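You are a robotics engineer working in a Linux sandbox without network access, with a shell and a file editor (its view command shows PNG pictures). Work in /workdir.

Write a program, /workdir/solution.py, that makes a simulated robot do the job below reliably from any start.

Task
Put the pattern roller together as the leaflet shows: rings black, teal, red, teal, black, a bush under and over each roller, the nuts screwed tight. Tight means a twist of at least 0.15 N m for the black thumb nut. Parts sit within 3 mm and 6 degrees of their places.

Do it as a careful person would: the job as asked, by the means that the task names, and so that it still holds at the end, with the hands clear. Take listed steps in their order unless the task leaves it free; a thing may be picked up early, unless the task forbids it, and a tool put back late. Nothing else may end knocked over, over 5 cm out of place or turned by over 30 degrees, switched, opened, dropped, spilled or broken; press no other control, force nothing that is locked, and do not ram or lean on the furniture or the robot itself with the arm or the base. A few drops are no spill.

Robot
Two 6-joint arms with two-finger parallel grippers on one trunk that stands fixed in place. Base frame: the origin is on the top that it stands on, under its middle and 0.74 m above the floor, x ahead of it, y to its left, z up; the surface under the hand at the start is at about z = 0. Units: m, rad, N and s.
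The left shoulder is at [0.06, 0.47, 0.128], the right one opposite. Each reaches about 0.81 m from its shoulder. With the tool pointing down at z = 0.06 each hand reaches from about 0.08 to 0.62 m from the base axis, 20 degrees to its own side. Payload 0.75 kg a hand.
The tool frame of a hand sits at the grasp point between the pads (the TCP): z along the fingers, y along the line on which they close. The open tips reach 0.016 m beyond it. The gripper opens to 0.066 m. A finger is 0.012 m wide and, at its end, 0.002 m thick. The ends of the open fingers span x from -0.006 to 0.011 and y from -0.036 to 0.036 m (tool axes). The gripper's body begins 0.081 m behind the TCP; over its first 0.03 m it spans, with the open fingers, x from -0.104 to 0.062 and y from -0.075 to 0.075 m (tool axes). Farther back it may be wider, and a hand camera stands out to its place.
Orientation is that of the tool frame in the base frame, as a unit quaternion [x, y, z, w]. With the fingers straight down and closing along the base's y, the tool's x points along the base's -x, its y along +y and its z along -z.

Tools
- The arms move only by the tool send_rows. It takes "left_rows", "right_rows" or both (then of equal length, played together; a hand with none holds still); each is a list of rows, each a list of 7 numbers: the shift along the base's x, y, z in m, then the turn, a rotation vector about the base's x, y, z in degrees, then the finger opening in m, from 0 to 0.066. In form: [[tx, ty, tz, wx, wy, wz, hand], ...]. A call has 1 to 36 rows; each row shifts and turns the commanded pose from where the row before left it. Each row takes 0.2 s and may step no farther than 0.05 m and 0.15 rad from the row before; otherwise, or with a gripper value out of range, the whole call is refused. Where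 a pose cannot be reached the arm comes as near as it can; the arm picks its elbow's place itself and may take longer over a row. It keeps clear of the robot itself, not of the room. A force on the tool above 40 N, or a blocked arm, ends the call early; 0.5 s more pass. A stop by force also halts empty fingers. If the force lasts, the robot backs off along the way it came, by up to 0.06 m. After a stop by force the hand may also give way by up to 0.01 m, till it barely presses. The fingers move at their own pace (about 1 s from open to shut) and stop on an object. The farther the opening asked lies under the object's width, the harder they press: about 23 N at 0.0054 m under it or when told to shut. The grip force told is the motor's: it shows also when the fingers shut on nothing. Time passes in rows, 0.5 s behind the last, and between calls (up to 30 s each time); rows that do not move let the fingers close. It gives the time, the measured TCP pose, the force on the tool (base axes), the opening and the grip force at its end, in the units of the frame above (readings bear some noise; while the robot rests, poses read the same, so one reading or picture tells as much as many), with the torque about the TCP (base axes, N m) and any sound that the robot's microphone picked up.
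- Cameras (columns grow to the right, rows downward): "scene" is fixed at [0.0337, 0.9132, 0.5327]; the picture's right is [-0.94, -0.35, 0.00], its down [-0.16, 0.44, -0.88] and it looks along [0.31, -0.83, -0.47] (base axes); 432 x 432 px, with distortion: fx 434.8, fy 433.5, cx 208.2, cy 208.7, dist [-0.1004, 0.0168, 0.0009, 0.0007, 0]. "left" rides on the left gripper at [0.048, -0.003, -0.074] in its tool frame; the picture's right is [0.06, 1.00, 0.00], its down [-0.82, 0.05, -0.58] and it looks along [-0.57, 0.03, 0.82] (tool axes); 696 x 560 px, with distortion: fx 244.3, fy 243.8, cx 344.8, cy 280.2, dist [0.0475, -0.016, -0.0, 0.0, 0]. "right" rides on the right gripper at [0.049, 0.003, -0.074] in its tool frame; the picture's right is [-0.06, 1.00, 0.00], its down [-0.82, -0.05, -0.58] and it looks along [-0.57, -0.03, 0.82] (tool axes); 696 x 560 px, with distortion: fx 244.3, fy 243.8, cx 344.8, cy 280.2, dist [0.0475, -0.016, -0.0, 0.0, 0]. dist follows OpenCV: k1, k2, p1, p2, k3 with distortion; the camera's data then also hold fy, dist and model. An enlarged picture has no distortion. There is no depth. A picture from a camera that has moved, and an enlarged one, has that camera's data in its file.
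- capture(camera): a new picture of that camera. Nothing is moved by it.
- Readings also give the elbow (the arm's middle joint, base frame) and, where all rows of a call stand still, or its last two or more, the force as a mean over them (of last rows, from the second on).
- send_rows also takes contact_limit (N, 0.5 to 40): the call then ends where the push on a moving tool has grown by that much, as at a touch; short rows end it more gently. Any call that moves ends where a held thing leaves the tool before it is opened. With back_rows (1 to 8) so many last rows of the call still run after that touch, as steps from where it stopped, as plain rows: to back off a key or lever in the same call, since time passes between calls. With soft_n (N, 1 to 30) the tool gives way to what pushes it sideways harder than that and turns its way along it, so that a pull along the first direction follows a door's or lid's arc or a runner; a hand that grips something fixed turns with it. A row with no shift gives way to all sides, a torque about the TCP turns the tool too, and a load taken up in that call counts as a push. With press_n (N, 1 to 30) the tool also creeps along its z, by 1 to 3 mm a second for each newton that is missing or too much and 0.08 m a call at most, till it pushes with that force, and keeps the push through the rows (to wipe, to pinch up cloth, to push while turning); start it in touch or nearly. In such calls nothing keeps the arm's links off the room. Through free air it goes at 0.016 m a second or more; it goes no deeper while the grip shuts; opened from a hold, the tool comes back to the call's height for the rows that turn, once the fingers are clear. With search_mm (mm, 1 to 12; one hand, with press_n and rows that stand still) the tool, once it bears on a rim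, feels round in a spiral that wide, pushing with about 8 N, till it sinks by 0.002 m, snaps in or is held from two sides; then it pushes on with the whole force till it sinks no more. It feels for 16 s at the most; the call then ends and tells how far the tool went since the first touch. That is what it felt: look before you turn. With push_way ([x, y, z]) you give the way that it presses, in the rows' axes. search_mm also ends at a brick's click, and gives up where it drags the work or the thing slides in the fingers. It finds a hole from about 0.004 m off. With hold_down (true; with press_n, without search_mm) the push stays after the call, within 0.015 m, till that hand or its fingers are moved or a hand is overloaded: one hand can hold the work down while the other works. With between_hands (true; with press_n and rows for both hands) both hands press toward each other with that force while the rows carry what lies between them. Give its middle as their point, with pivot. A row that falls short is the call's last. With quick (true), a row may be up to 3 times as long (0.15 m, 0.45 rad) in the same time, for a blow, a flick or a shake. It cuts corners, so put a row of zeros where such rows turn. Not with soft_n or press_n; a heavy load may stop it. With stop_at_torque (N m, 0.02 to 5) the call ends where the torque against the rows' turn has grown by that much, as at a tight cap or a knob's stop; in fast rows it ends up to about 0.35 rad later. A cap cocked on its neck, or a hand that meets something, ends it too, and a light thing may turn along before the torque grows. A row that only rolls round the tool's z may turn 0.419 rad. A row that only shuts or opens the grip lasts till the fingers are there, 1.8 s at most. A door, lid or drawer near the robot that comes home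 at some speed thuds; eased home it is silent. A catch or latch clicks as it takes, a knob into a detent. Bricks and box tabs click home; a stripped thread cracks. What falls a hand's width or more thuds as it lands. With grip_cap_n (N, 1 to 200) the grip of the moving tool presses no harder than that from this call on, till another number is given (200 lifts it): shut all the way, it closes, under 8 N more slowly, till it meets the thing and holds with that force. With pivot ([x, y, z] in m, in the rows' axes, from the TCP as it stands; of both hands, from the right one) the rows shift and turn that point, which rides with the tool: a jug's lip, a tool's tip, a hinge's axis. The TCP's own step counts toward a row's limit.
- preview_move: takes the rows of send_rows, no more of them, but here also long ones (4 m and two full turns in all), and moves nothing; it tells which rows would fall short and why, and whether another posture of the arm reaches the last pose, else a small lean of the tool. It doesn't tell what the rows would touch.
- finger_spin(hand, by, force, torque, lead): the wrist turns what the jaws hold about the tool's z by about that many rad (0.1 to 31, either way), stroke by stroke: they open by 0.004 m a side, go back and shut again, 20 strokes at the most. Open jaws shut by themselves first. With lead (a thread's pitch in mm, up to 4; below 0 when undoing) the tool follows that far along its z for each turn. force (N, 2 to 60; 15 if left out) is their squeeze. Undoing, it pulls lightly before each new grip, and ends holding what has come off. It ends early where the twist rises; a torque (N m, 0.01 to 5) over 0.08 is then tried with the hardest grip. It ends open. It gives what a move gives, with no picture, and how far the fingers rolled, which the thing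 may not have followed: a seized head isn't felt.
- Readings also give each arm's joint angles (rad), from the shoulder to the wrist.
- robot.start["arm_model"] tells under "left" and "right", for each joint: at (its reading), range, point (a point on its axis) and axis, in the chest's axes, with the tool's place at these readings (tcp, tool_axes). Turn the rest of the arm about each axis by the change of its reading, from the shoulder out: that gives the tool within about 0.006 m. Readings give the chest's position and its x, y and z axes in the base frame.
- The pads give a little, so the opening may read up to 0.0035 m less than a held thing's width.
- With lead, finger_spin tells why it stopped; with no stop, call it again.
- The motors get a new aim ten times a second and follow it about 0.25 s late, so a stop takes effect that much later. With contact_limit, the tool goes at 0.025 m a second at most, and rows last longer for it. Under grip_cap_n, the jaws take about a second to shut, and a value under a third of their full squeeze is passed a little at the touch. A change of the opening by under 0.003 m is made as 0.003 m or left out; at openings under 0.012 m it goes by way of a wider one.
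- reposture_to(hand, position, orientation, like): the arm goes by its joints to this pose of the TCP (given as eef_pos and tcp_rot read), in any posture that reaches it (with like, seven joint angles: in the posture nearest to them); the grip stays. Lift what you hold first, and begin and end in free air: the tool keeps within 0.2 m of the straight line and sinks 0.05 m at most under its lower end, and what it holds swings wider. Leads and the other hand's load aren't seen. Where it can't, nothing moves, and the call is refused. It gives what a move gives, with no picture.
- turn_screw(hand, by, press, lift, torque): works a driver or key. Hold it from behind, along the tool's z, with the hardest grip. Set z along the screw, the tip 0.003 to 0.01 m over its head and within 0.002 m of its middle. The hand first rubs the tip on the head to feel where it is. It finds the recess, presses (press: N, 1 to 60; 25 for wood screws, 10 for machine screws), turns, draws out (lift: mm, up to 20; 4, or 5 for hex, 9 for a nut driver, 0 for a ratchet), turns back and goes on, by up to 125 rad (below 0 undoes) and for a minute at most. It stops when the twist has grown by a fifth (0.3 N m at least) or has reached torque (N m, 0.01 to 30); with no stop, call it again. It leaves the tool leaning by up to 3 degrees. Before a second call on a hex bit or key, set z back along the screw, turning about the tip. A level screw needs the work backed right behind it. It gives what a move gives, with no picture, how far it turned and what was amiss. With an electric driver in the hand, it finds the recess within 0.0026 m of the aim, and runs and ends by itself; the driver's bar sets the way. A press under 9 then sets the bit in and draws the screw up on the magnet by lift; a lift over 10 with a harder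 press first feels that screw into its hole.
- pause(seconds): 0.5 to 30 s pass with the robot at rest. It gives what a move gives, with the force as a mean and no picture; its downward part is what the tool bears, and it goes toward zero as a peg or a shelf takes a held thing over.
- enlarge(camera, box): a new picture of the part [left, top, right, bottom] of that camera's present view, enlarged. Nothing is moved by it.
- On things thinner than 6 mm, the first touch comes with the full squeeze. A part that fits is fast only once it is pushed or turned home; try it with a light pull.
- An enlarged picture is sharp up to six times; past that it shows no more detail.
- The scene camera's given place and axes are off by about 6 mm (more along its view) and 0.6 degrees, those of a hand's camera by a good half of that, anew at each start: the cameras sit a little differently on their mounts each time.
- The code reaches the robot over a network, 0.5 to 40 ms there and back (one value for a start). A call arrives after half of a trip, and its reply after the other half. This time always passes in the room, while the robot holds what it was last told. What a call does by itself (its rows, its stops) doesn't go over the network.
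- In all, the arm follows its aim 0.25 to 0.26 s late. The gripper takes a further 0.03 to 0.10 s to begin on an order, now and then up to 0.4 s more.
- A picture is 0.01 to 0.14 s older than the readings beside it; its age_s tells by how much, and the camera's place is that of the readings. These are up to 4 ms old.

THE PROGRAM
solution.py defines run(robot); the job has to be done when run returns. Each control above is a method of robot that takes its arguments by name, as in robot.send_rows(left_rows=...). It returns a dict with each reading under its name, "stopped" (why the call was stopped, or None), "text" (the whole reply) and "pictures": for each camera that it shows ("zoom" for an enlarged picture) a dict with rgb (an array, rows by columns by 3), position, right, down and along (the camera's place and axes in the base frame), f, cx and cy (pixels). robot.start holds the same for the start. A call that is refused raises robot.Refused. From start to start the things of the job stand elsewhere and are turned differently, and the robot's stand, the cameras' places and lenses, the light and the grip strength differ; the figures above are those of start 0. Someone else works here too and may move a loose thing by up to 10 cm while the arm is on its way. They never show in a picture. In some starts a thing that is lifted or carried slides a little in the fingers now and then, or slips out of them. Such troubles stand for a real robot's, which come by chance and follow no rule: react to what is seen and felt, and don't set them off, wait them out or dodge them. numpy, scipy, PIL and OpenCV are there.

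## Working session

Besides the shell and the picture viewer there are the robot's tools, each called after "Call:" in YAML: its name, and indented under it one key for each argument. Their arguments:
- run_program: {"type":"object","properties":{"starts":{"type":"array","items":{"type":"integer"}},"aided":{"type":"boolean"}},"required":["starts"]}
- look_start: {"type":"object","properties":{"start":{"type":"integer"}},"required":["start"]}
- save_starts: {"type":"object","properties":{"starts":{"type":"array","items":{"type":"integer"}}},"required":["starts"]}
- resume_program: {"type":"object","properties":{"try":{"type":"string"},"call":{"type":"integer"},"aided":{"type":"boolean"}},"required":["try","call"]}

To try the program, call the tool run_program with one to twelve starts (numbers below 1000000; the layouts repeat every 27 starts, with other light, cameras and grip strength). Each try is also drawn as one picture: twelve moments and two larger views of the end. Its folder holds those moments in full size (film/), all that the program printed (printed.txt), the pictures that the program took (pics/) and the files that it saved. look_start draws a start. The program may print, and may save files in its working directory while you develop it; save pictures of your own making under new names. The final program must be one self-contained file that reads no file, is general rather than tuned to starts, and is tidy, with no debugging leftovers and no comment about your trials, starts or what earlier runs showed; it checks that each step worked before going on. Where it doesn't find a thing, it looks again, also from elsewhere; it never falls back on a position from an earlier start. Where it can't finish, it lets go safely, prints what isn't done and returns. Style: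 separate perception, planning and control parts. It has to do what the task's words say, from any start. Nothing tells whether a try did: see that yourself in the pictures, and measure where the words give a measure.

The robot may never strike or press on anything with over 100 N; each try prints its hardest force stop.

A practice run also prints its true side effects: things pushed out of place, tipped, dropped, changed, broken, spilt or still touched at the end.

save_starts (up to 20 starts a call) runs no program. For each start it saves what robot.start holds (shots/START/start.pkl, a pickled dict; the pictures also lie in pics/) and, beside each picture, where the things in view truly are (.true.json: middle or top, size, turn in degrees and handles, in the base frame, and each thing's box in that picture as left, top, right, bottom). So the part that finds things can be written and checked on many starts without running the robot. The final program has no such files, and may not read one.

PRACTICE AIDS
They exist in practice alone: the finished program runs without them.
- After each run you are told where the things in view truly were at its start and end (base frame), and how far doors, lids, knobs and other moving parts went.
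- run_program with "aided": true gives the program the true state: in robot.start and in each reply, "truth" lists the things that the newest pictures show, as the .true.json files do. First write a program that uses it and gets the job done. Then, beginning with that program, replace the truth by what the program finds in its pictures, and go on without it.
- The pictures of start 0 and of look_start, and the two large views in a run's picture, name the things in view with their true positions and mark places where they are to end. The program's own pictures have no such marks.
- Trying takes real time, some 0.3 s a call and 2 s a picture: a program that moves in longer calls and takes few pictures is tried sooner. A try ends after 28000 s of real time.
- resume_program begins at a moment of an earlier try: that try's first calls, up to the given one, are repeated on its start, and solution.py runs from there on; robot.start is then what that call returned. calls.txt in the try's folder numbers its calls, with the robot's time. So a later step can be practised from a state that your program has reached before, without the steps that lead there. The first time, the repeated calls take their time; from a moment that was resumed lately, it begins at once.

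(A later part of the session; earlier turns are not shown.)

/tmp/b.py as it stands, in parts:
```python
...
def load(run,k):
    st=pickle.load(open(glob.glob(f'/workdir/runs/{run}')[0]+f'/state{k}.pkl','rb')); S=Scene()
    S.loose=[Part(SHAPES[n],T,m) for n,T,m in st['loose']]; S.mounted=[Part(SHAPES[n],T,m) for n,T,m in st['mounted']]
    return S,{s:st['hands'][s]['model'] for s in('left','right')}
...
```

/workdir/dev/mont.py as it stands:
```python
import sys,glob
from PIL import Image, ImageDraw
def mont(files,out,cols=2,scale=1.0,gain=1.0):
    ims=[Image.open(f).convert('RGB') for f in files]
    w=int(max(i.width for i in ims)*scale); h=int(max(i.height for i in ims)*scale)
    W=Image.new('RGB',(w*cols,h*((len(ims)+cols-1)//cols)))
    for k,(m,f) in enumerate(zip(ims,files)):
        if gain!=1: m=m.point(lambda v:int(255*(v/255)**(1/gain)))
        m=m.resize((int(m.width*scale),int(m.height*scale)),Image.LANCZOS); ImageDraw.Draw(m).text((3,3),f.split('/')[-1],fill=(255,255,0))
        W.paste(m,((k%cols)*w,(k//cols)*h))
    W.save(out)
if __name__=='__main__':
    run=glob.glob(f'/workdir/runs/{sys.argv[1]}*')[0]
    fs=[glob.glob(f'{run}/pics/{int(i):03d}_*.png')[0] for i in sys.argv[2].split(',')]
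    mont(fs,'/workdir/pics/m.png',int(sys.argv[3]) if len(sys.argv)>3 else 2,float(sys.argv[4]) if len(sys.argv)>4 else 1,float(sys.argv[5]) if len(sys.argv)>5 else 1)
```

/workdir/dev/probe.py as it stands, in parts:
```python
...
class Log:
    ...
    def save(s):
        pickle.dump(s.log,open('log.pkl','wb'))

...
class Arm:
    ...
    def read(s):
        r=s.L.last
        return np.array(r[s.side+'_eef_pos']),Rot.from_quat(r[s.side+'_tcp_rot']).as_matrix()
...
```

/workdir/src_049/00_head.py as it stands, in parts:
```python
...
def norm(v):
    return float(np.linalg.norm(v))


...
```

Call:
run_program:
  starts: [352,355,359,360,364,368,373,375,376,381,384,398]

```text
start 352: the program ran to its end; ended at 1357 s after 933 calls; force stops 0; side effects: none; picture: runs/049_start352/film.png
truly, at the start (base frame, m): white bush middle [0.522, 0.312, 0.012], turned 112.0 degrees; white bush middle [0.483, 0.438, 0.019], turned -59.0 degrees; white bush middle [0.33, 0.424, 0.019], turned -29.0 degrees; foam feed roller middle [0.342, -0.091, 0.062], turned 70.0 degrees; black stripe ring middle [0.205, 0.436, 0.021], turned 54.0 degrees; teal dot ring middle [0.177, 0.145, 0.02], turned 35.0 degrees; red leaf ring middle [0.281, 0.172, 0.032], turned 142.0 degrees; teal dot ring middle [0.357, 0.27, 0.023], turned -95.0 degrees; black stripe ring middle [0.371, 0.193, 0.021], turned -178.0 degrees; roller handle middle [0.198, -0.188, 0.043], turned -47.0 degrees; blue side plate middle [0.455, 0.04, 0.029], turned -90.0 degrees; black thumb nut middle [0.53, -0.359, 0.01], turned 15.0 degrees; black thumb nut middle [0.404, -0.303, 0.024], turned -82.0 degrees; black thumb nut middle [0.354, -0.377, 0.024], turned -154.0 degrees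; roller cage middle [0.33, 0.04, 0.094], turned -90.0 degrees; roller board middle [0.35, 0.02, 0.027], turned -90.0 degrees
truly, at the end (base frame, m): foam feed roller middle [0.329, 0.041, 0.098], turned 128.0 degrees; black stripe ring middle [0.33, 0.093, 0.139], turned 159.0 degrees; teal dot ring middle [0.33, 0.094, 0.071], turned 138.0 degrees; red leaf ring middle [0.33, 0.094, 0.098], turned 127.0 degrees; teal dot ring middle [0.33, 0.094, 0.124], turned -127.0 degrees; black stripe ring middle [0.33, 0.094, 0.056], turned 155.0 degrees; roller handle middle [0.329, -0.073, 0.098], turned -90.0 degrees; blue side plate middle [0.33, 0.041, 0.159], turned -91.0 degrees; black thumb nut middle [0.33, -0.012, 0.172], turned 161.0 degrees; black thumb nut middle [0.33, 0.041, 0.171], turned -94.0 degrees; black thumb nut middle [0.33, 0.094, 0.171], turned -19.0 degrees; cork block middle [0.35, -0.49, 0.014], turned 0.0 degrees; putty tub middle [0.345, -0.575, 0.019], turned -90.0 degrees; chalk box middle [0.35, -0.658, 0.011], turned 0.0 degrees; green t-shirt middle [0.106, -0.715, 0.042], its own corners (two of the hem, then the upper outer ends) [[-0.017, -0.717, 0.004], [0.121, -0.695, 0.001], [0.014, -0.841, 0.002], [0.033, -0.653, 0.001]], the middle of its top edge [0.235, -0.744, 0.004], 13% lying open; red scrap tray middle [0.155, 0.735, 0.018], turned -90.0 degrees
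teal ring, end rod: the teal ring isn't where it was
teal ring, end rod: the teal ring isn't where it was
going over the nuts: the left wrist was held up: stopped in row 1 (left hand): the held thing left the tool; the commanded pose is now the measured one
The pattern roller is assembled.

start 355: the program ran to its end; ended at 1332 s after 902 calls; force stops 0; side effects: none; picture: runs/049_start355/film.png
truly, at the start (base frame, m): white bush middle [0.341, 0.181, 0.019], turned 83.0 degrees; white bush middle [0.358, 0.405, 0.019], turned 2.0 degrees; white bush middle [0.451, 0.327, 0.019], turned -147.0 degrees; white bush middle [0.418, 0.266, 0.019], turned 9.0 degrees; foam feed roller middle [0.367, -0.137, 0.062], turned -26.0 degrees; black stripe ring middle [0.212, 0.411, 0.021], turned 76.0 degrees; teal dot ring middle [0.195, 0.161, 0.023], turned 13.0 degrees; red leaf ring middle [0.317, 0.296, 0.032], turned -161.0 degrees; teal dot ring middle [0.197, 0.291, 0.023], turned 104.0 degrees; black stripe ring middle [0.444, 0.196, 0.021], turned -23.0 degrees; roller handle middle [0.265, -0.277, 0.07], turned -90.0 degrees; blue side plate middle [0.455, 0.04, 0.029], turned -90.0 degrees; black thumb nut middle [0.557, -0.379, 0.01], turned -10.0 degrees; black thumb nut middle [0.394, -0.426, 0.01], turned -91.0 degrees; black thumb nut middle [0.329, -0.208, 0.024], turned -35.0 degrees; roller cage middle [0.33, 0.04, 0.094], turned -90.0 degrees
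truly, at the end (base frame, m): white bush middle [0.33, 0.093, 0.15], turned 169.0 degrees; foam feed roller middle [0.33, 0.039, 0.098], turned -24.0 degrees; black stripe ring middle [0.33, 0.093, 0.139], turned -83.0 degrees; teal dot ring middle [0.33, 0.093, 0.071], turned -14.0 degrees; red leaf ring middle [0.33, 0.093, 0.098], turned -172.0 degrees; teal dot ring middle [0.33, 0.093, 0.124], turned 119.0 degrees; black stripe ring middle [0.33, 0.093, 0.056], turned -76.0 degrees; roller handle middle [0.33, -0.074, 0.098], turned -90.0 degrees; blue side plate middle [0.33, 0.04, 0.159], turned -90.0 degrees; black thumb nut middle [0.33, -0.013, 0.172], turned -87.0 degrees; black thumb nut middle [0.33, 0.093, 0.171], turned 52.0 degrees; black thumb nut middle [0.33, 0.04, 0.171], turned -43.0 degrees; cork block middle [0.35, -0.49, 0.014], turned 0.0 degrees; putty tub middle [0.345, -0.575, 0.019], turned -90.0 degrees; chalk box middle [0.35, -0.658, 0.011], turned 0.0 degrees; green t-shirt middle [0.106, -0.715, 0.042], its own corners (two of the hem, then the upper outer ends) [[-0.017, -0.717, 0.004], [0.121, -0.695, 0.001], [0.014, -0.841, 0.002], [0.033, -0.653, 0.001]], the middle of its top edge [0.235, -0.745, 0.004], 13% lying open
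The pattern roller is assembled.

start 359: the program ran to its end; ended at 1350 s after 899 calls; force stops 0; side effects: none; picture: runs/049_start359/film.png
truly, at the start (base frame, m): white bush middle [0.423, -0.014, 0.019], turned -175.0 degrees; white bush middle [0.47, 0.396, 0.019], turned 147.0 degrees; white bush middle [0.415, 0.272, 0.019], turned -5.0 degrees; white bush middle [0.373, 0.41, 0.019], turned -42.0 degrees; foam feed roller middle [0.488, -0.209, 0.062], turned 117.0 degrees; black stripe ring middle [0.215, 0.366, 0.021], turned 135.0 degrees; teal dot ring middle [0.2, 0.218, 0.023], turned -173.0 degrees; red leaf ring middle [0.247, 0.046, 0.032], turned 62.0 degrees; teal dot ring middle [0.312, 0.249, 0.023], turned 89.0 degrees; black stripe ring middle [0.406, 0.158, 0.021], turned 53.0 degrees; roller handle middle [0.181, -0.093, 0.036], turned 86.0 degrees; blue side plate middle [0.469, 0.026, 0.029], turned -90.0 degrees; black thumb nut middle [0.521, -0.327, 0.024], turned 170.0 degrees; black thumb nut middle [0.366, -0.334, 0.024], turned 126.0 degrees; black thumb nut middle [0.3, -0.403, 0.024], turned 174.0 degrees; chalk box middle [0.35, -0.658, 0.011], turned 0.0 degrees
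truly, at the end (base frame, m): foam feed roller middle [0.344, 0.026, 0.098], turned 147.0 degrees; black stripe ring middle [0.345, 0.079, 0.139], turned 133.0 degrees; teal dot ring middle [0.345, 0.079, 0.071], turned -71.0 degrees; red leaf ring middle [0.345, 0.079, 0.098], turned 65.0 degrees; black stripe ring middle [0.344, 0.079, 0.056], turned 110.0 degrees; roller handle middle [0.343, -0.088, 0.098], turned -90.0 degrees; blue side plate middle [0.344, 0.026, 0.159], turned -90.0 degrees; black thumb nut middle [0.345, 0.079, 0.171], turned -108.0 degrees; black thumb nut middle [0.344, 0.026, 0.171], turned 112.0 degrees; black thumb nut middle [0.344, -0.027, 0.172], turned 114.0 degrees; cork block middle [0.35, -0.49, 0.014], turned 0.0 degrees; putty tub middle [0.345, -0.575, 0.019], turned -90.0 degrees; chalk box middle [0.35, -0.658, 0.011], turned 0.0 degrees; green t-shirt middle [0.106, -0.715, 0.042], its own corners (two of the hem, then the upper outer ends) [[-0.017, -0.717, 0.004], [0.121, -0.695, 0.001], [0.014, -0.841, 0.002], [0.033, -0.653, 0.001]], the middle of its top edge [0.235, -0.745, 0.004], 13% lying open; red scrap tray middle [0.155, 0.735, 0.018], turned -90.0 degrees
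The pattern roller is assembled.

start 360: the program ran to its end; ended at 1298 s after 860 calls; force stops 0; side effects: none; picture: runs/049_start360/film.png
truly, at the start (base frame, m): white bush middle [0.414, 0.128, 0.019], turned -107.0 degrees; white bush middle [0.282, 0.436, 0.019], turned -151.0 degrees; white bush middle [0.303, 0.374, 0.019], turned -131.0 degrees; white bush middle [0.394, 0.475, 0.005], turned -49.0 degrees; foam feed roller middle [0.321, -0.141, 0.062], turned 9.0 degrees; black stripe ring middle [0.529, 0.419, 0.016], turned 12.0 degrees; teal dot ring middle [0.165, 0.235, 0.017], turned 156.0 degrees; red leaf ring middle [0.198, 0.356, 0.032], turned -140.0 degrees; teal dot ring middle [0.18, 0.037, 0.021], turned 180.0 degrees; black stripe ring middle [0.365, 0.24, 0.021], turned -90.0 degrees; roller handle middle [0.213, -0.211, 0.027], turned 37.0 degrees; blue side plate middle [0.455, 0.04, 0.029], turned -90.0 degrees; black thumb nut middle [0.454, -0.326, 0.024], turned -87.0 degrees; black thumb nut middle [0.24, -0.085, 0.024], turned -98.0 degrees; black thumb nut middle [0.309, -0.287, 0.024], turned -147.0 degrees; roller cage middle [0.33, 0.04, 0.094], turned -90.0 degrees
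truly, at the end (base frame, m): foam feed roller middle [0.33, 0.041, 0.098], turned -35.0 degrees; black stripe ring middle [0.33, 0.094, 0.056], turned -96.0 degrees; teal dot ring middle [0.33, 0.094, 0.124], turned -93.0 degrees; red leaf ring middle [0.33, 0.094, 0.098], turned -169.0 degrees; teal dot ring middle [0.33, 0.093, 0.071], turned -107.0 degrees; black stripe ring middle [0.33, 0.094, 0.139], turned -106.0 degrees; roller handle middle [0.329, -0.074, 0.098], turned -91.0 degrees; blue side plate middle [0.33, 0.04, 0.159], turned -90.0 degrees; black thumb nut middle [0.33, -0.013, 0.172], turned -149.0 degrees; black thumb nut middle [0.33, 0.04, 0.171], turned 124.0 degrees; black thumb nut middle [0.33, 0.093, 0.171], turned 107.0 degrees; cork block middle [0.35, -0.49, 0.014], turned 0.0 degrees; putty tub middle [0.345, -0.575, 0.019], turned -90.0 degrees; chalk box middle [0.35, -0.658, 0.011], turned 0.0 degrees; green t-shirt middle [0.106, -0.715, 0.042], its own corners (two of the hem, then the upper outer ends) [[-0.017, -0.717, 0.004], [0.121, -0.695, 0.001], [0.014, -0.841, 0.002], [0.033, -0.653, 0.001]], the middle of its top edge [0.235, -0.745, 0.004], 13% lying open; red scrap tray middle [0.155, 0.735, 0.018], turned -90.0 degrees
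white bush, end rod: the white bush isn't where it was
side plate, middle rod: the right arm was held up: stopped in row 5 (right hand): the held thing left the tool; the commanded pose is now the measured one
The pattern roller is assembled.

start 364: the program ran to its end; ended at 1389 s after 933 calls; force stops 0; side effects: none; picture: runs/049_start364/film.png
truly, at the start (base frame, m): white bush middle [0.338, 0.228, 0.019], turned 82.0 degrees; white bush middle [0.499, 0.271, 0.019], turned 148.0 degrees; white bush middle [0.448, 0.325, 0.019], turned 127.0 degrees; white bush middle [0.372, 0.413, 0.019], turned -29.0 degrees; foam feed roller middle [0.343, -0.106, 0.062], turned -176.0 degrees; black stripe ring middle [0.45, 0.392, 0.021], turned -110.0 degrees; teal dot ring middle [0.266, 0.34, 0.023], turned -128.0 degrees; red leaf ring middle [0.172, 0.293, 0.028], turned -35.0 degrees; teal dot ring middle [0.177, 0.119, 0.02], turned -164.0 degrees; black stripe ring middle [0.4, 0.172, 0.021], turned 18.0 degrees; roller handle middle [0.265, -0.277, 0.07], turned -90.0 degrees; blue side plate middle [0.455, 0.04, 0.029], turned -90.0 degrees; black thumb nut middle [0.492, -0.36, 0.024], turned -23.0 degrees; black thumb nut middle [0.318, -0.437, 0.01], turned 162.0 degrees; black thumb nut middle [0.246, -0.163, 0.024], turned 25.0 degrees; cork block middle [0.35, -0.49, 0.014], turned 0.0 degrees
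truly, at the end (base frame, m): foam feed roller middle [0.329, 0.04, 0.098], turned 104.0 degrees; black stripe ring middle [0.33, 0.093, 0.139], turned -155.0 degrees; teal dot ring middle [0.33, 0.093, 0.124], turned -146.0 degrees; red leaf ring middle [0.33, 0.093, 0.098], turned 80.0 degrees; teal dot ring middle [0.331, 0.093, 0.071], turned -60.0 degrees; black stripe ring middle [0.33, 0.093, 0.056], turned 17.0 degrees; roller handle middle [0.329, -0.074, 0.098], turned -90.0 degrees; blue side plate middle [0.33, 0.04, 0.159], turned -90.0 degrees; black thumb nut middle [0.33, 0.093, 0.171], turned -103.0 degrees; black thumb nut middle [0.33, -0.013, 0.172], turned 120.0 degrees; black thumb nut middle [0.33, 0.04, 0.171], turned -1.0 degrees; cork block middle [0.35, -0.49, 0.014], turned 0.0 degrees; putty tub middle [0.345, -0.575, 0.019], turned -90.0 degrees; chalk box middle [0.35, -0.658, 0.011], turned 0.0 degrees; green t-shirt middle [0.106, -0.715, 0.042], its own corners (two of the hem, then the upper outer ends) [[-0.017, -0.717, 0.004], [0.121, -0.695, 0.001], [0.014, -0.841, 0.002], [0.033, -0.653, 0.001]], the middle of its top edge [0.235, -0.745, 0.004], 13% lying open; red scrap tray middle [0.155, 0.735, 0.018], turned -90.0 degrees
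thumb nut, end rod: the thumb nut isn't where it was
The pattern roller is assembled.

start 368: the program ran to its end; ended at 1266 s after 827 calls; force stops 0; side effects: none; picture: runs/049_start368/film.png
truly, at the start (base frame, m): white bush middle [0.421, 0.162, 0.019], turned 52.0 degrees; white bush middle [0.368, 0.371, 0.019], turned -58.0 degrees; white bush middle [0.442, 0.453, 0.005], turned -5.0 degrees; white bush middle [0.476, 0.381, 0.019], turned 46.0 degrees; foam feed roller middle [0.381, -0.082, 0.062], turned -83.0 degrees; black stripe ring middle [0.188, 0.376, 0.021], turned 168.0 degrees; teal dot ring middle [0.246, 0.119, 0.023], turned -104.0 degrees; red leaf ring middle [0.19, 0.28, 0.032], turned -114.0 degrees; teal dot ring middle [0.283, 0.238, 0.023], turned -80.0 degrees; black stripe ring middle [0.365, 0.24, 0.021], turned -90.0 degrees; roller handle middle [0.227, -0.109, 0.043], turned 34.0 degrees; blue side plate middle [0.455, 0.04, 0.029], turned -90.0 degrees; black thumb nut middle [0.507, -0.391, 0.024], turned -88.0 degrees; black thumb nut middle [0.414, -0.298, 0.024], turned 7.0 degrees; black thumb nut middle [0.131, -0.011, 0.012], turned -100.0 degrees; roller cage middle [0.33, 0.04, 0.094], turned -90.0 degrees
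truly, at the end (base frame, m): foam feed roller middle [0.33, 0.041, 0.098], turned -112.0 degrees; black stripe ring middle [0.33, 0.093, 0.056], turned 21.0 degrees; teal dot ring middle [0.33, 0.093, 0.071], turned -16.0 degrees; red leaf ring middle [0.33, 0.093, 0.098], turned -103.0 degrees; teal dot ring middle [0.33, 0.093, 0.124], turned -84.0 degrees; black stripe ring middle [0.33, 0.093, 0.139], turned -87.0 degrees; roller handle middle [0.329, -0.074, 0.098], turned -90.0 degrees; blue side plate middle [0.33, 0.04, 0.159], turned -90.0 degrees; black thumb nut middle [0.33, 0.093, 0.172], turned -71.0 degrees; black thumb nut middle [0.33, 0.04, 0.172], turned -105.0 degrees; black thumb nut middle [0.33, -0.013, 0.172], turned 77.0 degrees; cork block middle [0.35, -0.49, 0.014], turned 0.0 degrees; putty tub middle [0.345, -0.575, 0.019], turned -90.0 degrees; chalk box middle [0.35, -0.658, 0.011], turned 0.0 degrees; green t-shirt middle [0.106, -0.715, 0.042], its own corners (two of the hem, then the upper outer ends) [[-0.017, -0.717, 0.004], [0.121, -0.695, 0.001], [0.014, -0.841, 0.002], [0.033, -0.653, 0.001]], the middle of its top edge [0.235, -0.745, 0.004], 13% lying open; red scrap tray middle [0.155, 0.735, 0.018], turned -90.0 degrees
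thumb nut, middle rod: the thumb nut isn't where it was
The pattern roller is assembled.

start 373: the program ran to its end; ended at 1299 s after 861 calls; force stops 0; side effects: none; picture: runs/049_start373/film.png
truly, at the start (base frame, m): white bush middle [0.508, 0.02, 0.019], turned -99.0 degrees; white bush middle [0.431, 0.341, 0.019], turned -116.0 degrees; white bush middle [0.438, 0.259, 0.019], turned -170.0 degrees; foam feed roller middle [0.32, -0.153, 0.062], turned -20.0 degrees; black stripe ring middle [0.205, 0.407, 0.021], turned 94.0 degrees; teal dot ring middle [0.25, 0.134, 0.023], turned -24.0 degrees; red leaf ring middle [0.365, 0.34, 0.032], turned -90.0 degrees; teal dot ring middle [0.266, 0.321, 0.023], turned 0.0 degrees; black stripe ring middle [0.339, 0.168, 0.021], turned 0.0 degrees; roller handle middle [0.187, -0.225, 0.043], turned 7.0 degrees; blue side plate middle [0.455, 0.04, 0.029], turned -90.0 degrees; black thumb nut middle [0.51, -0.285, 0.024], turned 108.0 degrees; black thumb nut middle [0.22, -0.088, 0.024], turned 24.0 degrees; black thumb nut middle [0.151, -0.116, 0.01], turned 0.0 degrees; roller cage middle [0.33, 0.04, 0.094], turned -90.0 degrees; roller board middle [0.35, 0.02, 0.027], turned -90.0 degrees
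truly, at the end (base frame, m): foam feed roller middle [0.329, 0.04, 0.098], turned -51.0 degrees; black stripe ring middle [0.33, 0.093, 0.139], turned 66.0 degrees; teal dot ring middle [0.33, 0.093, 0.071], turned -71.0 degrees; red leaf ring middle [0.33, 0.093, 0.098], turned -141.0 degrees; teal dot ring middle [0.33, 0.093, 0.124], turned -16.0 degrees; black stripe ring middle [0.33, 0.093, 0.056], turned -42.0 degrees; roller handle middle [0.329, -0.074, 0.098], turned -90.0 degrees; blue side plate middle [0.33, 0.04, 0.159], turned -90.0 degrees; black thumb nut middle [0.33, -0.013, 0.172], turned -64.0 degrees; black thumb nut middle [0.33, 0.04, 0.171], turned -95.0 degrees; black thumb nut middle [0.33, 0.093, 0.171], turned 137.0 degrees; cork block middle [0.35, -0.49, 0.014], turned 0.0 degrees; putty tub middle [0.345, -0.575, 0.019], turned -90.0 degrees; chalk box middle [0.35, -0.658, 0.011], turned 0.0 degrees; green t-shirt middle [0.106, -0.715, 0.042], its own corners (two of the hem, then the upper outer ends) [[-0.017, -0.717, 0.004], [0.121, -0.695, 0.001], [0.014, -0.841, 0.002], [0.033, -0.653, 0.001]], the middle of its top edge [0.235, -0.744, 0.004], 13% lying open; red scrap tray middle [0.155, 0.735, 0.018], turned -90.0 degrees
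thumb nut, end rod: the thumb nut isn't where it was
The pattern roller is assembled.

start 375: the program ran to its end; ended at 1268 s after 828 calls; force stops 0; side effects: none; picture: runs/049_start375/film.png
truly, at the start (base frame, m): white bush middle [0.475, -0.084, 0.019], turned 21.0 degrees; white bush middle [0.494, 0.358, 0.019], turned 104.0 degrees; white bush middle [0.446, 0.323, 0.019], turned 124.0 degrees; white bush middle [0.251, 0.452, 0.011], turned -1.0 degrees; foam feed roller middle [0.343, -0.099, 0.062], turned -146.0 degrees; black stripe ring middle [0.249, 0.376, 0.021], turned 95.0 degrees; teal dot ring middle [0.252, 0.172, 0.023], turned 152.0 degrees; red leaf ring middle [0.163, 0.065, 0.026], turned -111.0 degrees; teal dot ring middle [0.203, 0.285, 0.023], turned -77.0 degrees; black stripe ring middle [0.461, 0.234, 0.021], turned 36.0 degrees; roller handle middle [0.265, -0.277, 0.07], turned -90.0 degrees; blue side plate middle [0.455, 0.04, 0.029], turned -90.0 degrees; black thumb nut middle [0.506, -0.398, 0.024], turned -173.0 degrees; black thumb nut middle [0.224, -0.113, 0.024], turned 17.0 degrees; black thumb nut middle [0.167, -0.171, 0.01], turned -17.0 degrees; roller cage middle [0.33, 0.04, 0.094], turned -90.0 degrees
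truly, at the end (base frame, m): foam feed roller middle [0.33, 0.041, 0.098], turned 155.0 degrees; black stripe ring middle [0.33, 0.093, 0.056], turned 4.0 degrees; teal dot ring middle [0.33, 0.093, 0.071], turned 139.0 degrees; red leaf ring middle [0.33, 0.093, 0.098], turned -65.0 degrees; teal dot ring middle [0.33, 0.093, 0.124], turned -94.0 degrees; black stripe ring middle [0.33, 0.094, 0.139], turned 45.0 degrees; roller handle middle [0.329, -0.074, 0.098], turned -90.0 degrees; blue side plate middle [0.33, 0.039, 0.159], turned -91.0 degrees; black thumb nut middle [0.33, -0.013, 0.172], turned 63.0 degrees; black thumb nut middle [0.33, 0.04, 0.172], turned 155.0 degrees; black thumb nut middle [0.33, 0.093, 0.172], turned -71.0 degrees; cork block middle [0.35, -0.49, 0.014], turned 0.0 degrees; putty tub middle [0.345, -0.575, 0.019], turned -90.0 degrees; chalk box middle [0.35, -0.658, 0.011], turned 0.0 degrees; green t-shirt middle [0.106, -0.715, 0.042], its own corners (two of the hem, then the upper outer ends) [[-0.017, -0.717, 0.004], [0.121, -0.695, 0.001], [0.014, -0.841, 0.002], [0.033, -0.653, 0.001]], the middle of its top edge [0.235, -0.744, 0.004], 13% lying open; red scrap tray middle [0.155, 0.735, 0.018], turned -90.0 degrees
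The pattern roller is assembled.

start 376: the program ran to its end; ended at 1294 s after 865 calls; force stops 0; side effects: none; picture: runs/049_start376/film.png
truly, at the start (base frame, m): white bush middle [0.5, 0.032, 0.019], turned -13.0 degrees; white bush middle [0.527, 0.325, 0.005], turned 112.0 degrees; white bush middle [0.435, 0.322, 0.019], turned 54.0 degrees; white bush middle [0.22, 0.411, 0.019], turned 12.0 degrees; foam feed roller middle [0.49, -0.09, 0.062], turned 90.0 degrees; black stripe ring middle [0.42, 0.411, 0.021], turned 2.0 degrees; teal dot ring middle [0.255, 0.29, 0.023], turned 94.0 degrees; red leaf ring middle [0.365, 0.34, 0.032], turned -90.0 degrees; teal dot ring middle [0.214, 0.106, 0.023], turned -21.0 degrees; black stripe ring middle [0.357, 0.212, 0.021], turned 53.0 degrees; roller handle middle [0.203, -0.219, 0.063], turned 3.0 degrees; blue side plate middle [0.455, 0.04, 0.029], turned -90.0 degrees; black thumb nut middle [0.463, -0.24, 0.024], turned 32.0 degrees; black thumb nut middle [0.149, -0.276, 0.01], turned 41.0 degrees; black thumb nut middle [0.338, -0.244, 0.024], turned 28.0 degrees; cork block middle [0.35, -0.49, 0.014], turned 0.0 degrees
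truly, at the end (base frame, m): white bush middle [0.33, 0.092, 0.15], turned 74.0 degrees; foam feed roller middle [0.33, 0.04, 0.098], turned 28.0 degrees; black stripe ring middle [0.33, 0.092, 0.139], turned -46.0 degrees; teal dot ring middle [0.33, 0.092, 0.124], turned 79.0 degrees; red leaf ring middle [0.331, 0.093, 0.098], turned -142.0 degrees; teal dot ring middle [0.33, 0.093, 0.071], turned -54.0 degrees; black stripe ring middle [0.33, 0.093, 0.056], turned 4.0 degrees; roller handle middle [0.329, -0.074, 0.098], turned -90.0 degrees; blue side plate middle [0.33, 0.04, 0.159], turned -90.0 degrees; black thumb nut middle [0.33, 0.093, 0.171], turned -145.0 degrees; black thumb nut middle [0.33, -0.013, 0.172], turned 129.0 degrees; black thumb nut middle [0.33, 0.04, 0.171], turned 52.0 degrees; cork block middle [0.35, -0.49, 0.014], turned 0.0 degrees; putty tub middle [0.345, -0.575, 0.019], turned -90.0 degrees; chalk box middle [0.35, -0.658, 0.011], turned 0.0 degrees; green t-shirt middle [0.106, -0.715, 0.042], its own corners (two of the hem, then the upper outer ends) [[-0.017, -0.717, 0.004], [0.121, -0.695, 0.001], [0.014, -0.841, 0.002], [0.033, -0.653, 0.001]], the middle of its top edge [0.235, -0.745, 0.004], 13% lying open
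thumb nut, square post: the thumb nut isn't where it was
The pattern roller is assembled.

start 381: the program ran to its end; ended at 1307 s after 866 calls; force stops 0; side effects: none; picture: runs/049_start381/film.png
truly, at the start (base frame, m): white bush middle [0.468, 0.405, 0.019], turned -41.0 degrees; white bush middle [0.424, 0.284, 0.019], turned -135.0 degrees; white bush middle [0.527, 0.353, 0.005], turned -19.0 degrees; foam feed roller middle [0.393, -0.066, 0.062], turned 1.0 degrees; black stripe ring middle [0.209, 0.418, 0.021], turned 79.0 degrees; teal dot ring middle [0.206, 0.159, 0.023], turned 123.0 degrees; red leaf ring middle [0.167, 0.258, 0.027], turned -10.0 degrees; teal dot ring middle [0.273, 0.266, 0.023], turned 21.0 degrees; black stripe ring middle [0.344, 0.17, 0.021], turned -132.0 degrees; roller handle middle [0.265, -0.277, 0.07], turned -90.0 degrees; blue side plate middle [0.455, 0.04, 0.029], turned -90.0 degrees; black thumb nut middle [0.475, -0.319, 0.024], turned -79.0 degrees; black thumb nut middle [0.196, -0.255, 0.024], turned -68.0 degrees; black thumb nut middle [0.129, -0.147, 0.012], turned -140.0 degrees; roller cage middle [0.33, 0.04, 0.094], turned -90.0 degrees; roller board middle [0.35, 0.02, 0.027], turned -90.0 degrees
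truly, at the end (base frame, m): foam feed roller middle [0.33, 0.04, 0.098], turned 29.0 degrees; black stripe ring middle [0.33, 0.093, 0.139], turned -95.0 degrees; teal dot ring middle [0.33, 0.093, 0.071], turned 92.0 degrees; red leaf ring middle [0.33, 0.093, 0.098], turned 92.0 degrees; teal dot ring middle [0.33, 0.093, 0.124], turned 4.0 degrees; black stripe ring middle [0.33, 0.093, 0.056], turned -177.0 degrees; roller handle middle [0.33, -0.074, 0.098], turned -90.0 degrees; blue side plate middle [0.33, 0.04, 0.159], turned -90.0 degrees; black thumb nut middle [0.33, -0.013, 0.172], turned 105.0 degrees; black thumb nut middle [0.33, 0.093, 0.171], turned -68.0 degrees; black thumb nut middle [0.33, 0.04, 0.171], turned 51.0 degrees; cork block middle [0.35, -0.49, 0.014], turned 0.0 degrees; putty tub middle [0.345, -0.575, 0.019], turned -90.0 degrees; chalk box middle [0.35, -0.658, 0.011], turned 0.0 degrees; green t-shirt middle [0.106, -0.715, 0.042], its own corners (two of the hem, then the upper outer ends) [[-0.017, -0.717, 0.004], [0.121, -0.695, 0.001], [0.014, -0.841, 0.002], [0.033, -0.653, 0.001]], the middle of its top edge [0.235, -0.744, 0.004], 13% lying open; red scrap tray middle [0.155, 0.735, 0.018], turned -90.0 degrees
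black ring, end rod: the black ring isn't where it was
The pattern roller is assembled.

start 384: the program ran to its end; ended at 1357 s after 936 calls; force stops 0; side effects: none; picture: runs/049_start384/film.png
truly, at the start (base frame, m): white bush middle [0.388, 0.054, 0.019], turned -74.0 degrees; white bush middle [0.334, 0.419, 0.019], turned -131.0 degrees; white bush middle [0.39, 0.421, 0.019], turned 165.0 degrees; white bush middle [0.502, 0.374, 0.019], turned -133.0 degrees; foam feed roller middle [0.487, -0.161, 0.062], turned 106.0 degrees; black stripe ring middle [0.265, 0.435, 0.021], turned 170.0 degrees; teal dot ring middle [0.255, 0.301, 0.023], turned -131.0 degrees; red leaf ring middle [0.365, 0.34, 0.032], turned -90.0 degrees; teal dot ring middle [0.171, 0.116, 0.018], turned -66.0 degrees; black stripe ring middle [0.479, 0.236, 0.021], turned -106.0 degrees; roller handle middle [0.265, -0.277, 0.07], turned -90.0 degrees; blue side plate middle [0.455, 0.04, 0.029], turned -90.0 degrees; black thumb nut middle [0.571, -0.376, 0.012], turned -139.0 degrees; black thumb nut middle [0.42, -0.313, 0.024], turned 69.0 degrees; black thumb nut middle [0.169, -0.206, 0.01], turned -29.0 degrees; roller cage middle [0.33, 0.04, 0.094], turned -90.0 degrees
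truly, at the end (base frame, m): foam feed roller middle [0.331, 0.04, 0.098], turned 178.0 degrees; black stripe ring middle [0.331, 0.092, 0.056], turned -159.0 degrees; teal dot ring middle [0.331, 0.092, 0.124], turned -149.0 degrees; red leaf ring middle [0.331, 0.092, 0.098], turned -141.0 degrees; teal dot ring middle [0.33, 0.093, 0.071], turned 37.0 degrees; black stripe ring middle [0.331, 0.092, 0.139], turned -126.0 degrees; roller handle middle [0.329, -0.074, 0.098], turned -90.0 degrees; blue side plate middle [0.33, 0.039, 0.159], turned -91.0 degrees; black thumb nut middle [0.33, -0.013, 0.172], turned 144.0 degrees; black thumb nut middle [0.33, 0.093, 0.172], turned 75.0 degrees; black thumb nut middle [0.33, 0.04, 0.172], turned 21.0 degrees; cork block middle [0.35, -0.49, 0.014], turned 0.0 degrees; putty tub middle [0.345, -0.575, 0.019], turned -90.0 degrees; chalk box middle [0.35, -0.658, 0.011], turned 0.0 degrees; green t-shirt middle [0.106, -0.715, 0.042], its own corners (two of the hem, then the upper outer ends) [[-0.017, -0.717, 0.004], [0.121, -0.695, 0.001], [0.014, -0.841, 0.002], [0.033, -0.653, 0.001]], the middle of its top edge [0.235, -0.745, 0.004], 13% lying open; red scrap tray middle [0.155, 0.735, 0.018], turned -90.0 degrees
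white bush, middle rod: the white bush isn't where it was
thumb nut, square post: the right hand can't reach there
The pattern roller is assembled.

start 398: the program ran to its end; ended at 1365 s after 877 calls; force stops 0; side effects: none; picture: runs/049_start398/film.png
truly, at the start (base frame, m): white bush middle [0.397, -0.027, 0.019], turned -61.0 degrees; white bush middle [0.483, 0.411, 0.019], turned -21.0 degrees; white bush middle [0.314, 0.447, 0.012], turned 171.0 degrees; white bush middle [0.542, 0.276, 0.005], turned 42.0 degrees; foam feed roller middle [0.382, -0.118, 0.062], turned -44.0 degrees; black stripe ring middle [0.29, 0.384, 0.021], turned 83.0 degrees; teal dot ring middle [0.179, 0.28, 0.021], turned -48.0 degrees; red leaf ring middle [0.365, 0.34, 0.032], turned -90.0 degrees; teal dot ring middle [0.245, 0.089, 0.023], turned 79.0 degrees; black stripe ring middle [0.353, 0.225, 0.021], turned 118.0 degrees; roller handle middle [0.265, -0.277, 0.07], turned -90.0 degrees; blue side plate middle [0.455, 0.04, 0.029], turned -90.0 degrees; black thumb nut middle [0.474, -0.351, 0.024], turned 111.0 degrees; black thumb nut middle [0.211, -0.225, 0.024], turned 57.0 degrees; black thumb nut middle [0.273, -0.031, 0.024], turned -1.0 degrees; roller cage middle [0.33, 0.04, 0.094], turned -90.0 degrees
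truly, at the end (base frame, m): foam feed roller middle [0.329, 0.04, 0.098], turned -14.0 degrees; black stripe ring middle [0.33, 0.093, 0.056], turned -12.0 degrees; teal dot ring middle [0.33, 0.093, 0.124], turned 60.0 degrees; red leaf ring middle [0.33, 0.093, 0.098], turned -139.0 degrees; teal dot ring middle [0.33, 0.092, 0.071], turned 79.0 degrees; black stripe ring middle [0.33, 0.093, 0.139], turned 117.0 degrees; roller handle middle [0.329, -0.074, 0.098], turned -90.0 degrees; blue side plate middle [0.33, 0.04, 0.159], turned -91.0 degrees; black thumb nut middle [0.33, -0.013, 0.172], turned 47.0 degrees; black thumb nut middle [0.33, 0.093, 0.171], turned -71.0 degrees; black thumb nut middle [0.33, 0.04, 0.171], turned -87.0 degrees; cork block middle [0.35, -0.49, 0.014], turned 0.0 degrees; putty tub middle [0.345, -0.575, 0.019], turned -90.0 degrees; chalk box middle [0.35, -0.658, 0.011], turned 0.0 degrees; green t-shirt middle [0.106, -0.715, 0.042], its own corners (two of the hem, then the upper outer ends) [[-0.017, -0.717, 0.004], [0.121, -0.695, 0.001], [0.014, -0.841, 0.002], [0.033, -0.653, 0.001]], the middle of its top edge [0.235, -0.744, 0.004], 13% lying open; red scrap tray middle [0.155, 0.735, 0.018], turned -90.0 degrees
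The pattern roller is assembled.
```

```bash
cd /workdir; cmp solution.py sol_049.py && echo same; ls runs/049_start359 runs/049_start359/film; ls runs/049_start359/pics | tail -8; cat runs/049_start359/printed.txt; tail -5 runs/049_start359/calls.txt | cut -c1-200; cat dev/mv.py
```

```text
same
runs/049_start359:
calls.txt
film
film.png
pics
printed.txt
solution.py

runs/049_start359/film:
00_0s.png
01_39s.png
02_76s.png
03_161s.png
04_230s.png
05_324s.png
06_450s.png
07_618s.png
08_846s.png
09_992s.png
10_1160s.png
11_1350s.png
807_zoom.json
807_zoom.png
929_zoom.json
929_zoom.png
933_left.json
933_left.png
945_left.json
945_left.png
The pattern roller is assembled.
895 1342.4 s send_rows
896 1343.2 s send_rows
897 1344.1 s send_rows
898 1345.2 s send_rows
899 1349.9 s send_rows
"mv.py RUN idx,idx cols scale gain : montage of the program's pictures with the best fits drawn"
import sys; sys.path.insert(0,'/workdir/dev')
from lab import *
from mont import mont
def loadpic(path):
    P=json.load(open(path[:-4]+'.json')); P['rgb']=np.array(Image.open(path).convert('RGB')); return P
def files_of(run): return [f for f in sorted(glob.glob(run+'/pics/*.png'),key=lambda f:int(os.path.basename(f).split('_')[0])) if not os.path.basename(f).startswith('000_')]
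def getview(run,n,V):
    v=View(loadpic(files_of(run)[-len(V):][n-1])); d=V[n]; v.T=d['T']; v.q=d['q']; v.opening=d['opening']; Fingers(v.opening).mask(v,v.T@inverse(d['mount'])); v.info=d; return v
if __name__=='__main__':
    run=sorted(glob.glob(f'/workdir/runs/{sys.argv[1]}*'))[0]; V,F=pickle.load(open(run+'/views.pkl','rb')); fs=[]; os.makedirs('/tmp/o',exist_ok=True)
    for n in map(int,sys.argv[2].split(',')):
        v=getview(run,abs(n),V); img=(255*(v.rgb/255)**.7).astype(np.uint8)
        for key,(sc,c,T,T0) in [x for x in F.get(n,{}).items() if x[0][0] in SHAPES]:
            img=draw(v,SHAPES[key[0]],v.T@T,img); u=np.clip(v.project(apply(v.T@T,[0,0,0])),20,(640,540)).astype(int); cv2.putText(img,'%s %.2f'%(key[0][:3],sc),tuple(map(int,u)),0,.55,(0,255,255),2)
        fs.append(f'/tmp/o/p{n}.png'); Image.fromarray(img).save(fs[-1])
    mont(fs,'/workdir/pics/m.png',int(sys.argv[3]) if len(sys.argv)>3 else 3,float(sys.argv[4]) if len(sys.argv)>4 else .7,float(sys.argv[5]) if len(sys.argv)>5 else 1)
```

View /workdir/runs/049_start359/film.png

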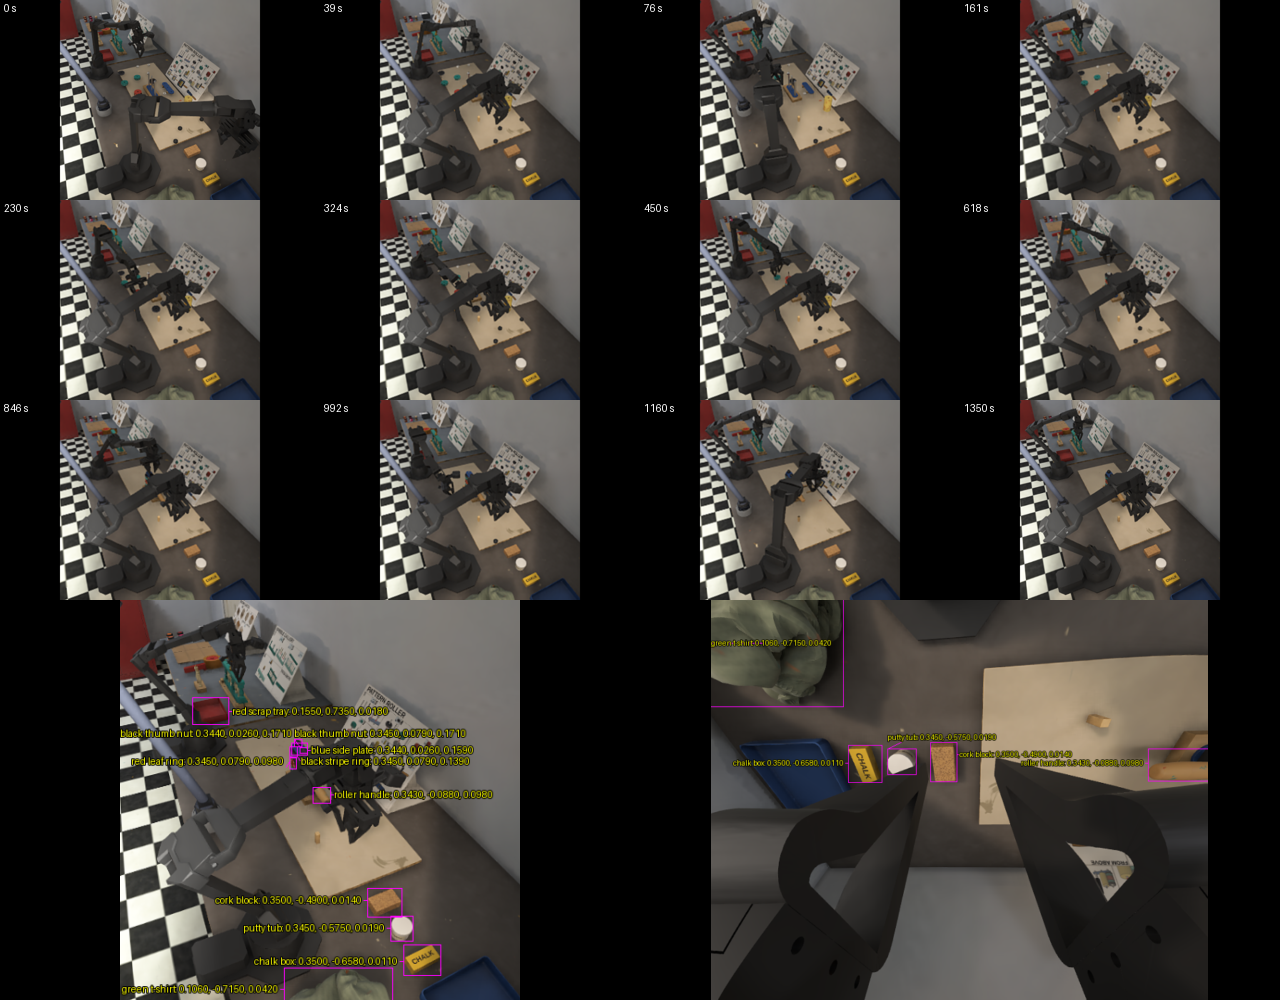

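```bash
cd /workdir; ls runs/049_start359/pics | wc -l; ls runs/049_start359/pics/*.png | xargs -n1 basename | sort -n | tr '\n' ' '; echo; cat runs/049_start359/pics/929_zoom.json | cut -c1-700; echo; head -20 runs/049_start359/calls.txt; cat dev/mont.py; ls dev
```

```text
346
000_left.png 000_right.png 000_scene.png 007_left.png 010_left.png 012_left.png 015_left.png 018_left.png 020_left.png 023_left.png 025_left.png 028_left.png 030_left.png 034_right.png 037_right.png 039_right.png 042_right.png 045_right.png 047_right.png 050_right.png 052_right.png 055_right.png 057_right.png 062_left.png 063_zoom.png 066_zoom.png 073_zoom.png 075_left.png 076_zoom.png 087_right.png 088_zoom.png 092_zoom.png 099_zoom.png 103_right.png 104_zoom.png 116_left.png 117_zoom.png 121_zoom.png 127_zoom.png 130_left.png 131_zoom.png 149_zoom.png 153_left.png 154_zoom.png 157_zoom.png 163_zoom.png 166_left.png 167_zoom.png 181_zoom.png 184_left.png 185_zoom.png 187_zoom.png 194_zoom.png 196_left.png 197_zoom.png 210_zoom.png 213_left.png 214_zoom.png 217_zoom.png 223_zoom.png 225_left.png 226_zoom.png 243_zoom.png 246_left.png 247_zoom.png 249_zoom.png 255_zoom.png 257_left.png 258_zoom.png 271_zoom.png 274_left.png 275_zoom.png 278_zoom.png 283_zoom.png 285_left.png 286_zoom.png 297_zoom.png 300_left.png 301_zoom.png 303_zoom.png 309_zoom.png 311_left.png 312_zoom.png 322_zoom.png 326_right.png 327_zoom.png 330_zoom.png 336_zoom.png 338_right.png 339_zoom.png 363_zoom.png 367_left.png 368_zoom.png 371_zoom.png 377_zoom.png 379_left.png 380_zoom.png 389_zoom.png 392_left.png 393_zoom.png 397_zoom.png 403_zoom.png 405_left.png 406_zoom.png 416_zoom.png 421_right.png 422_zoom.png 424_right.png 425_zoom.png 428_zoom.png 433_zoom.png 435_right.png 436_zoom.png 452_zoom.png 455_right.png 456_zoom.png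 459_zoom.png 466_zoom.png 468_right.png 469_zoom.png 480_zoom.png 483_right.png 484_zoom.png 486_right.png 487_zoom.png 490_zoom.png 497_right.png 499_right.png 500_right.png 509_left.png 510_zoom.png 512_left.png 513_zoom.png 516_zoom.png 526_left.png 528_left.png 529_zoom.png 535_zoom.png 626_zoom.png 629_left.png 630_zoom.png 635_right.png 636_zoom.png 638_right.png 639_zoom.png 642_zoom.png 647_right.png 649_right.png 650_right.png 658_left.png 659_zoom.png 661_left.png 662_zoom.png 666_zoom.png 672_left.png 674_left.png 675_zoom.png 683_zoom.png 773_zoom.png 776_left.png 777_zoom.png 781_right.png 782_zoom.png 784_right.png 785_zoom.png 788_zoom.png 793_right.png 797_right.png 798_zoom.png 807_zoom.png 929_zoom.png 933_left.png 945_left.png 
{"position": [0.3161, 0.0076, 0.2795], "right": [0.8204, 0.5717, -0.0082], "down": [0.4915, -0.6979, 0.5209], "along": [0.292, -0.4315, -0.8536], "f": 338.4, "cx": 335.0, "cy": 353.0, "age_s": 0.044}

1 3.8 s send_rows
2 4.5 s reposture_to
3 8.0 s send_rows
4 8.8 s reposture_to
5 12.5 s send_rows
6 12.5 s capture
7 14.5 s send_rows
8 14.5 s capture
9 17.6 s send_rows
10 17.7 s capture
11 21.8 s send_rows
12 21.8 s capture
13 27.2 s send_rows
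14 27.2 s capture
15 30.4 s send_rows
16 30.4 s capture
17 32.6 s send_rows
18 32.6 s capture
19 36.2 s send_rows
20 36.2 s capture
import sys,glob
from PIL import Image, ImageDraw
def mont(files,out,cols=2,scale=1.0,gain=1.0):
    ims=[Image.open(f).convert('RGB') for f in files]
    w=int(max(i.width for i in ims)*scale); h=int(max(i.height for i in ims)*scale)
    W=Image.new('RGB',(w*cols,h*((len(ims)+cols-1)//cols)))
    for k,(m,f) in enumerate(zip(ims,files)):
        if gain!=1: m=m.point(lambda v:int(255*(v/255)**(1/gain)))
        m=m.resize((int(m.width*scale),int(m.height*scale)),Image.LANCZOS); ImageDraw.Draw(m).text((3,3),f.split('/')[-1],fill=(255,255,0))
        W.paste(m,((k%cols)*w,(k//cols)*h))
    W.save(out)
if __name__=='__main__':
    run=glob.glob(f'/workdir/runs/{sys.argv[1]}*')[0]
    fs=[glob.glob(f'{run}/pics/{int(i):03d}_*.png')[0] for i in sys.argv[2].split(',')]
    mont(fs,'/workdir/pics/m.png',int(sys.argv[3]) if len(sys.argv)>3 else 2,float(sys.argv[4]) if len(sys.argv)>4 else 1,float(sys.argv[5]) if len(sys.argv)>5 else 1)
__pycache__
body.py
build.py
bush_stub.py
cagefit.py
cagestat.py
calls.py
catch_stub.py
catchfit.py
catchstat.py
dims.py
drop_stub.py
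drops.py
geo1.py
geo2.py
geo3.py
geo4.py
geo5.py
held.py
kin.py
lab.py
lagfit.py
main_stub.py
mont.py
mv.py
nut_stub.py
nuteval.py
nuteval2.py
nuteval3.py
nutset.py
nutstat.py
nutstat2.py
offline.py
offsetfit.py
plate_stub.py
poses.pkl
probe.py
quick.pkl
quick.py
rawcrop.py
refit.py
replay.py
ring_off.py
settlestat.py
slides.py
stat.py
strand_off.py
strand_stub.py
studzoom.py
sub.py
sum.py
surplus.py
sv.py
t133.py
t158.py
t158b.py
t196.py
t38.py
t_h2.py
t_handle.py
t_plate.py
t_plate2.py
t_strand.py
truth.py
truth_stub.py
zoomfit.py
```

```bash
cd /workdir; cat > dev/tops.py <<'E'
"tops.py RUN : per start, the closest picture of both rod tops between the top bushes and the side plate; and a side view of the stack"
import sys,glob,os,json,numpy as np
from PIL import Image, ImageDraw
def proj(P,X):
    d=np.asarray(X)-P['position']; z=d@P['along']; return np.c_[P['cx']+P['f']*(d@P['right'])/z,P['cy']+P['f']*(d@P['down'])/z],z
def crop(f,P,X,pad,size):
    uv,_=proj(P,X); c=(uv.min(0)+uv.max(0))/2; h=np.ptp(uv,axis=0).max()/2*pad
    im=Image.open(f).convert('RGB').crop(tuple(int(v) for v in (*(c-h),*(c+h)))).resize((size,size),Image.LANCZOS)
    return im.point(lambda v:int(255*(v/255)**.8))
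runs=sorted(glob.glob(f'/workdir/runs/{sys.argv[1]}_*')); S=400; W=Image.new('RGB',(4*S,3*S)); W2=W.copy()
for k,run in enumerate(runs):
    st=int(run.split('start')[1]); o=np.array([.344,.026,0]) if st%27==8 else np.array([.33,.04,0])
    fs=sorted(glob.glob(run+'/pics/*.png'),key=lambda f:int(os.path.basename(f).split('_')[0]))[3:]
    Ps=[{a:np.array(b) for a,b in json.load(open(f[:-4]+'.json')).items() if a in('position','right','down','along','f','cx','cy')} for f in fs]
    blue=[]
    for f in fs:
        a=np.asarray(Image.open(f).convert('RGB').resize((174,140)),float)+8; blue.append(((a[...,2]>1.45*a[...,0])&(a[...,2]>1.15*a[...,1])).mean())
    first=next(i for i in range(len(fs)*55//100,len(fs)) if 'zoom' in fs[i] and blue[i]>.07 and Ps[i]['position'][0]>.38)
    X=o+np.array([(x,y,z) for x in(-.028,.028) for y in(-.028,.08) for z in(.14,.168)])
    best=None
    for i in range(first-6,first):
        uv,z=proj(Ps[i],o+[(0,0,.15),(0,.053,.15)])
        if z.min()>0 and (uv>30).all() and (uv<(666,530)).all():
            s=np.linalg.norm(uv[0]-uv[1])
            if best is None or s>best[0]: best=(s,i)
    i=best[1]; im=crop(fs[i],Ps[i],X,1.1,S); ImageDraw.Draw(im).text((3,3),f'{st} {os.path.basename(fs[i])}',fill=(255,255,0)); W.paste(im,(k%4*S,k//4*S))
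    X=o+np.array([(x,y,z) for x in(-.03,.03) for y in(-.07,.085) for z in(.03,.185)]); best=None
    for i in range(first+5,len(fs)):
        uv,z=proj(Ps[i],X); d=Ps[i]['position']-o-(0,.03,.1)
        if 'zoom' not in fs[i] and z.min()>0.03 and (uv>0).all() and (uv<(696,560)).all():
            s=np.hypot(d[0],max(d[1],0))/np.linalg.norm(d)**1.6
            if best is None or s>best[0]: best=(s,i)
    if best:
        i=best[1]; im=crop(fs[i],Ps[i],X,1.1,S); ImageDraw.Draw(im).text((3,3),f'{st} {os.path.basename(fs[i])}',fill=(255,255,0)); W2.paste(im,(k%4*S,k//4*S))
W.save('/workdir/pics/tops.png'); W2.save('/workdir/pics/sides.png')
E
python dev/tops.py 049 && echo ok
```

```text
Traceback (most recent call last):
  File "/workdir/dev/tops.py", line 26, in <module>
    i=best[1]; im=crop(fs[i],Ps[i],X,1.1,S); ImageDraw.Draw(im).text((3,3),f'{st} {os.path.basename(fs[i])}',fill=(255,255,0)); W.paste(im,(k%4*S,k//4*S))
      ~~~~^^^
TypeError: 'NoneType' object is not subscriptable
```

```bash
cd /workdir; python - <<'E'
import re
s=open('dev/tops.py').read()
s=s.replace("first=next(i for i in range(len(fs)*55//100,len(fs)) if 'zoom' in fs[i] and blue[i]>.07 and Ps[i]['position'][0]>.38)",
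"""def aim(P): return P['position']+(lambda d:d*(.029-P['position'][2])/d[2])(P['along']+P['right']*(348-P['cx'])/P['f']+P['down']*(280-P['cy'])/P['f'])
    first=next(i for i in range(len(fs)*50//100,len(fs)) if 'zoom' in fs[i] and np.linalg.norm((aim(Ps[i])-o-(.125,0,0))[:2])<.035 and Ps[i]['position'][2]<.2 and blue[i]>.01); print(st,fs[first])""")
open('dev/tops.py','w').write(s)
E
python dev/tops.py 049 && echo ok
```

```text
352 /workdir/runs/049_start352/pics/438_zoom.png
355 /workdir/runs/049_start355/pics/401_zoom.png
359 /workdir/runs/049_start359/pics/459_zoom.png
360 /workdir/runs/049_start360/pics/425_zoom.png
364 /workdir/runs/049_start364/pics/420_zoom.png
368 /workdir/runs/049_start368/pics/399_zoom.png
373 /workdir/runs/049_start373/pics/429_zoom.png
375 /workdir/runs/049_start375/pics/417_zoom.png
376 /workdir/runs/049_start376/pics/396_zoom.png
381 /workdir/runs/049_start381/pics/444_zoom.png
384 /workdir/runs/049_start384/pics/467_zoom.pngTraceback (most recent call last):
  File "/workdir/dev/tops.py", line 27, in <module>
    i=best[1]; im=crop(fs[i],Ps[i],X,1.1,S); ImageDraw.Draw(im).text((3,3),f'{st} {os.path.basename(fs[i])}',fill=(255,255,0)); W.paste(im,(k%4*S,k//4*S))
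      ~~~~^^^
TypeError: 'NoneType' object is not subscriptable
```

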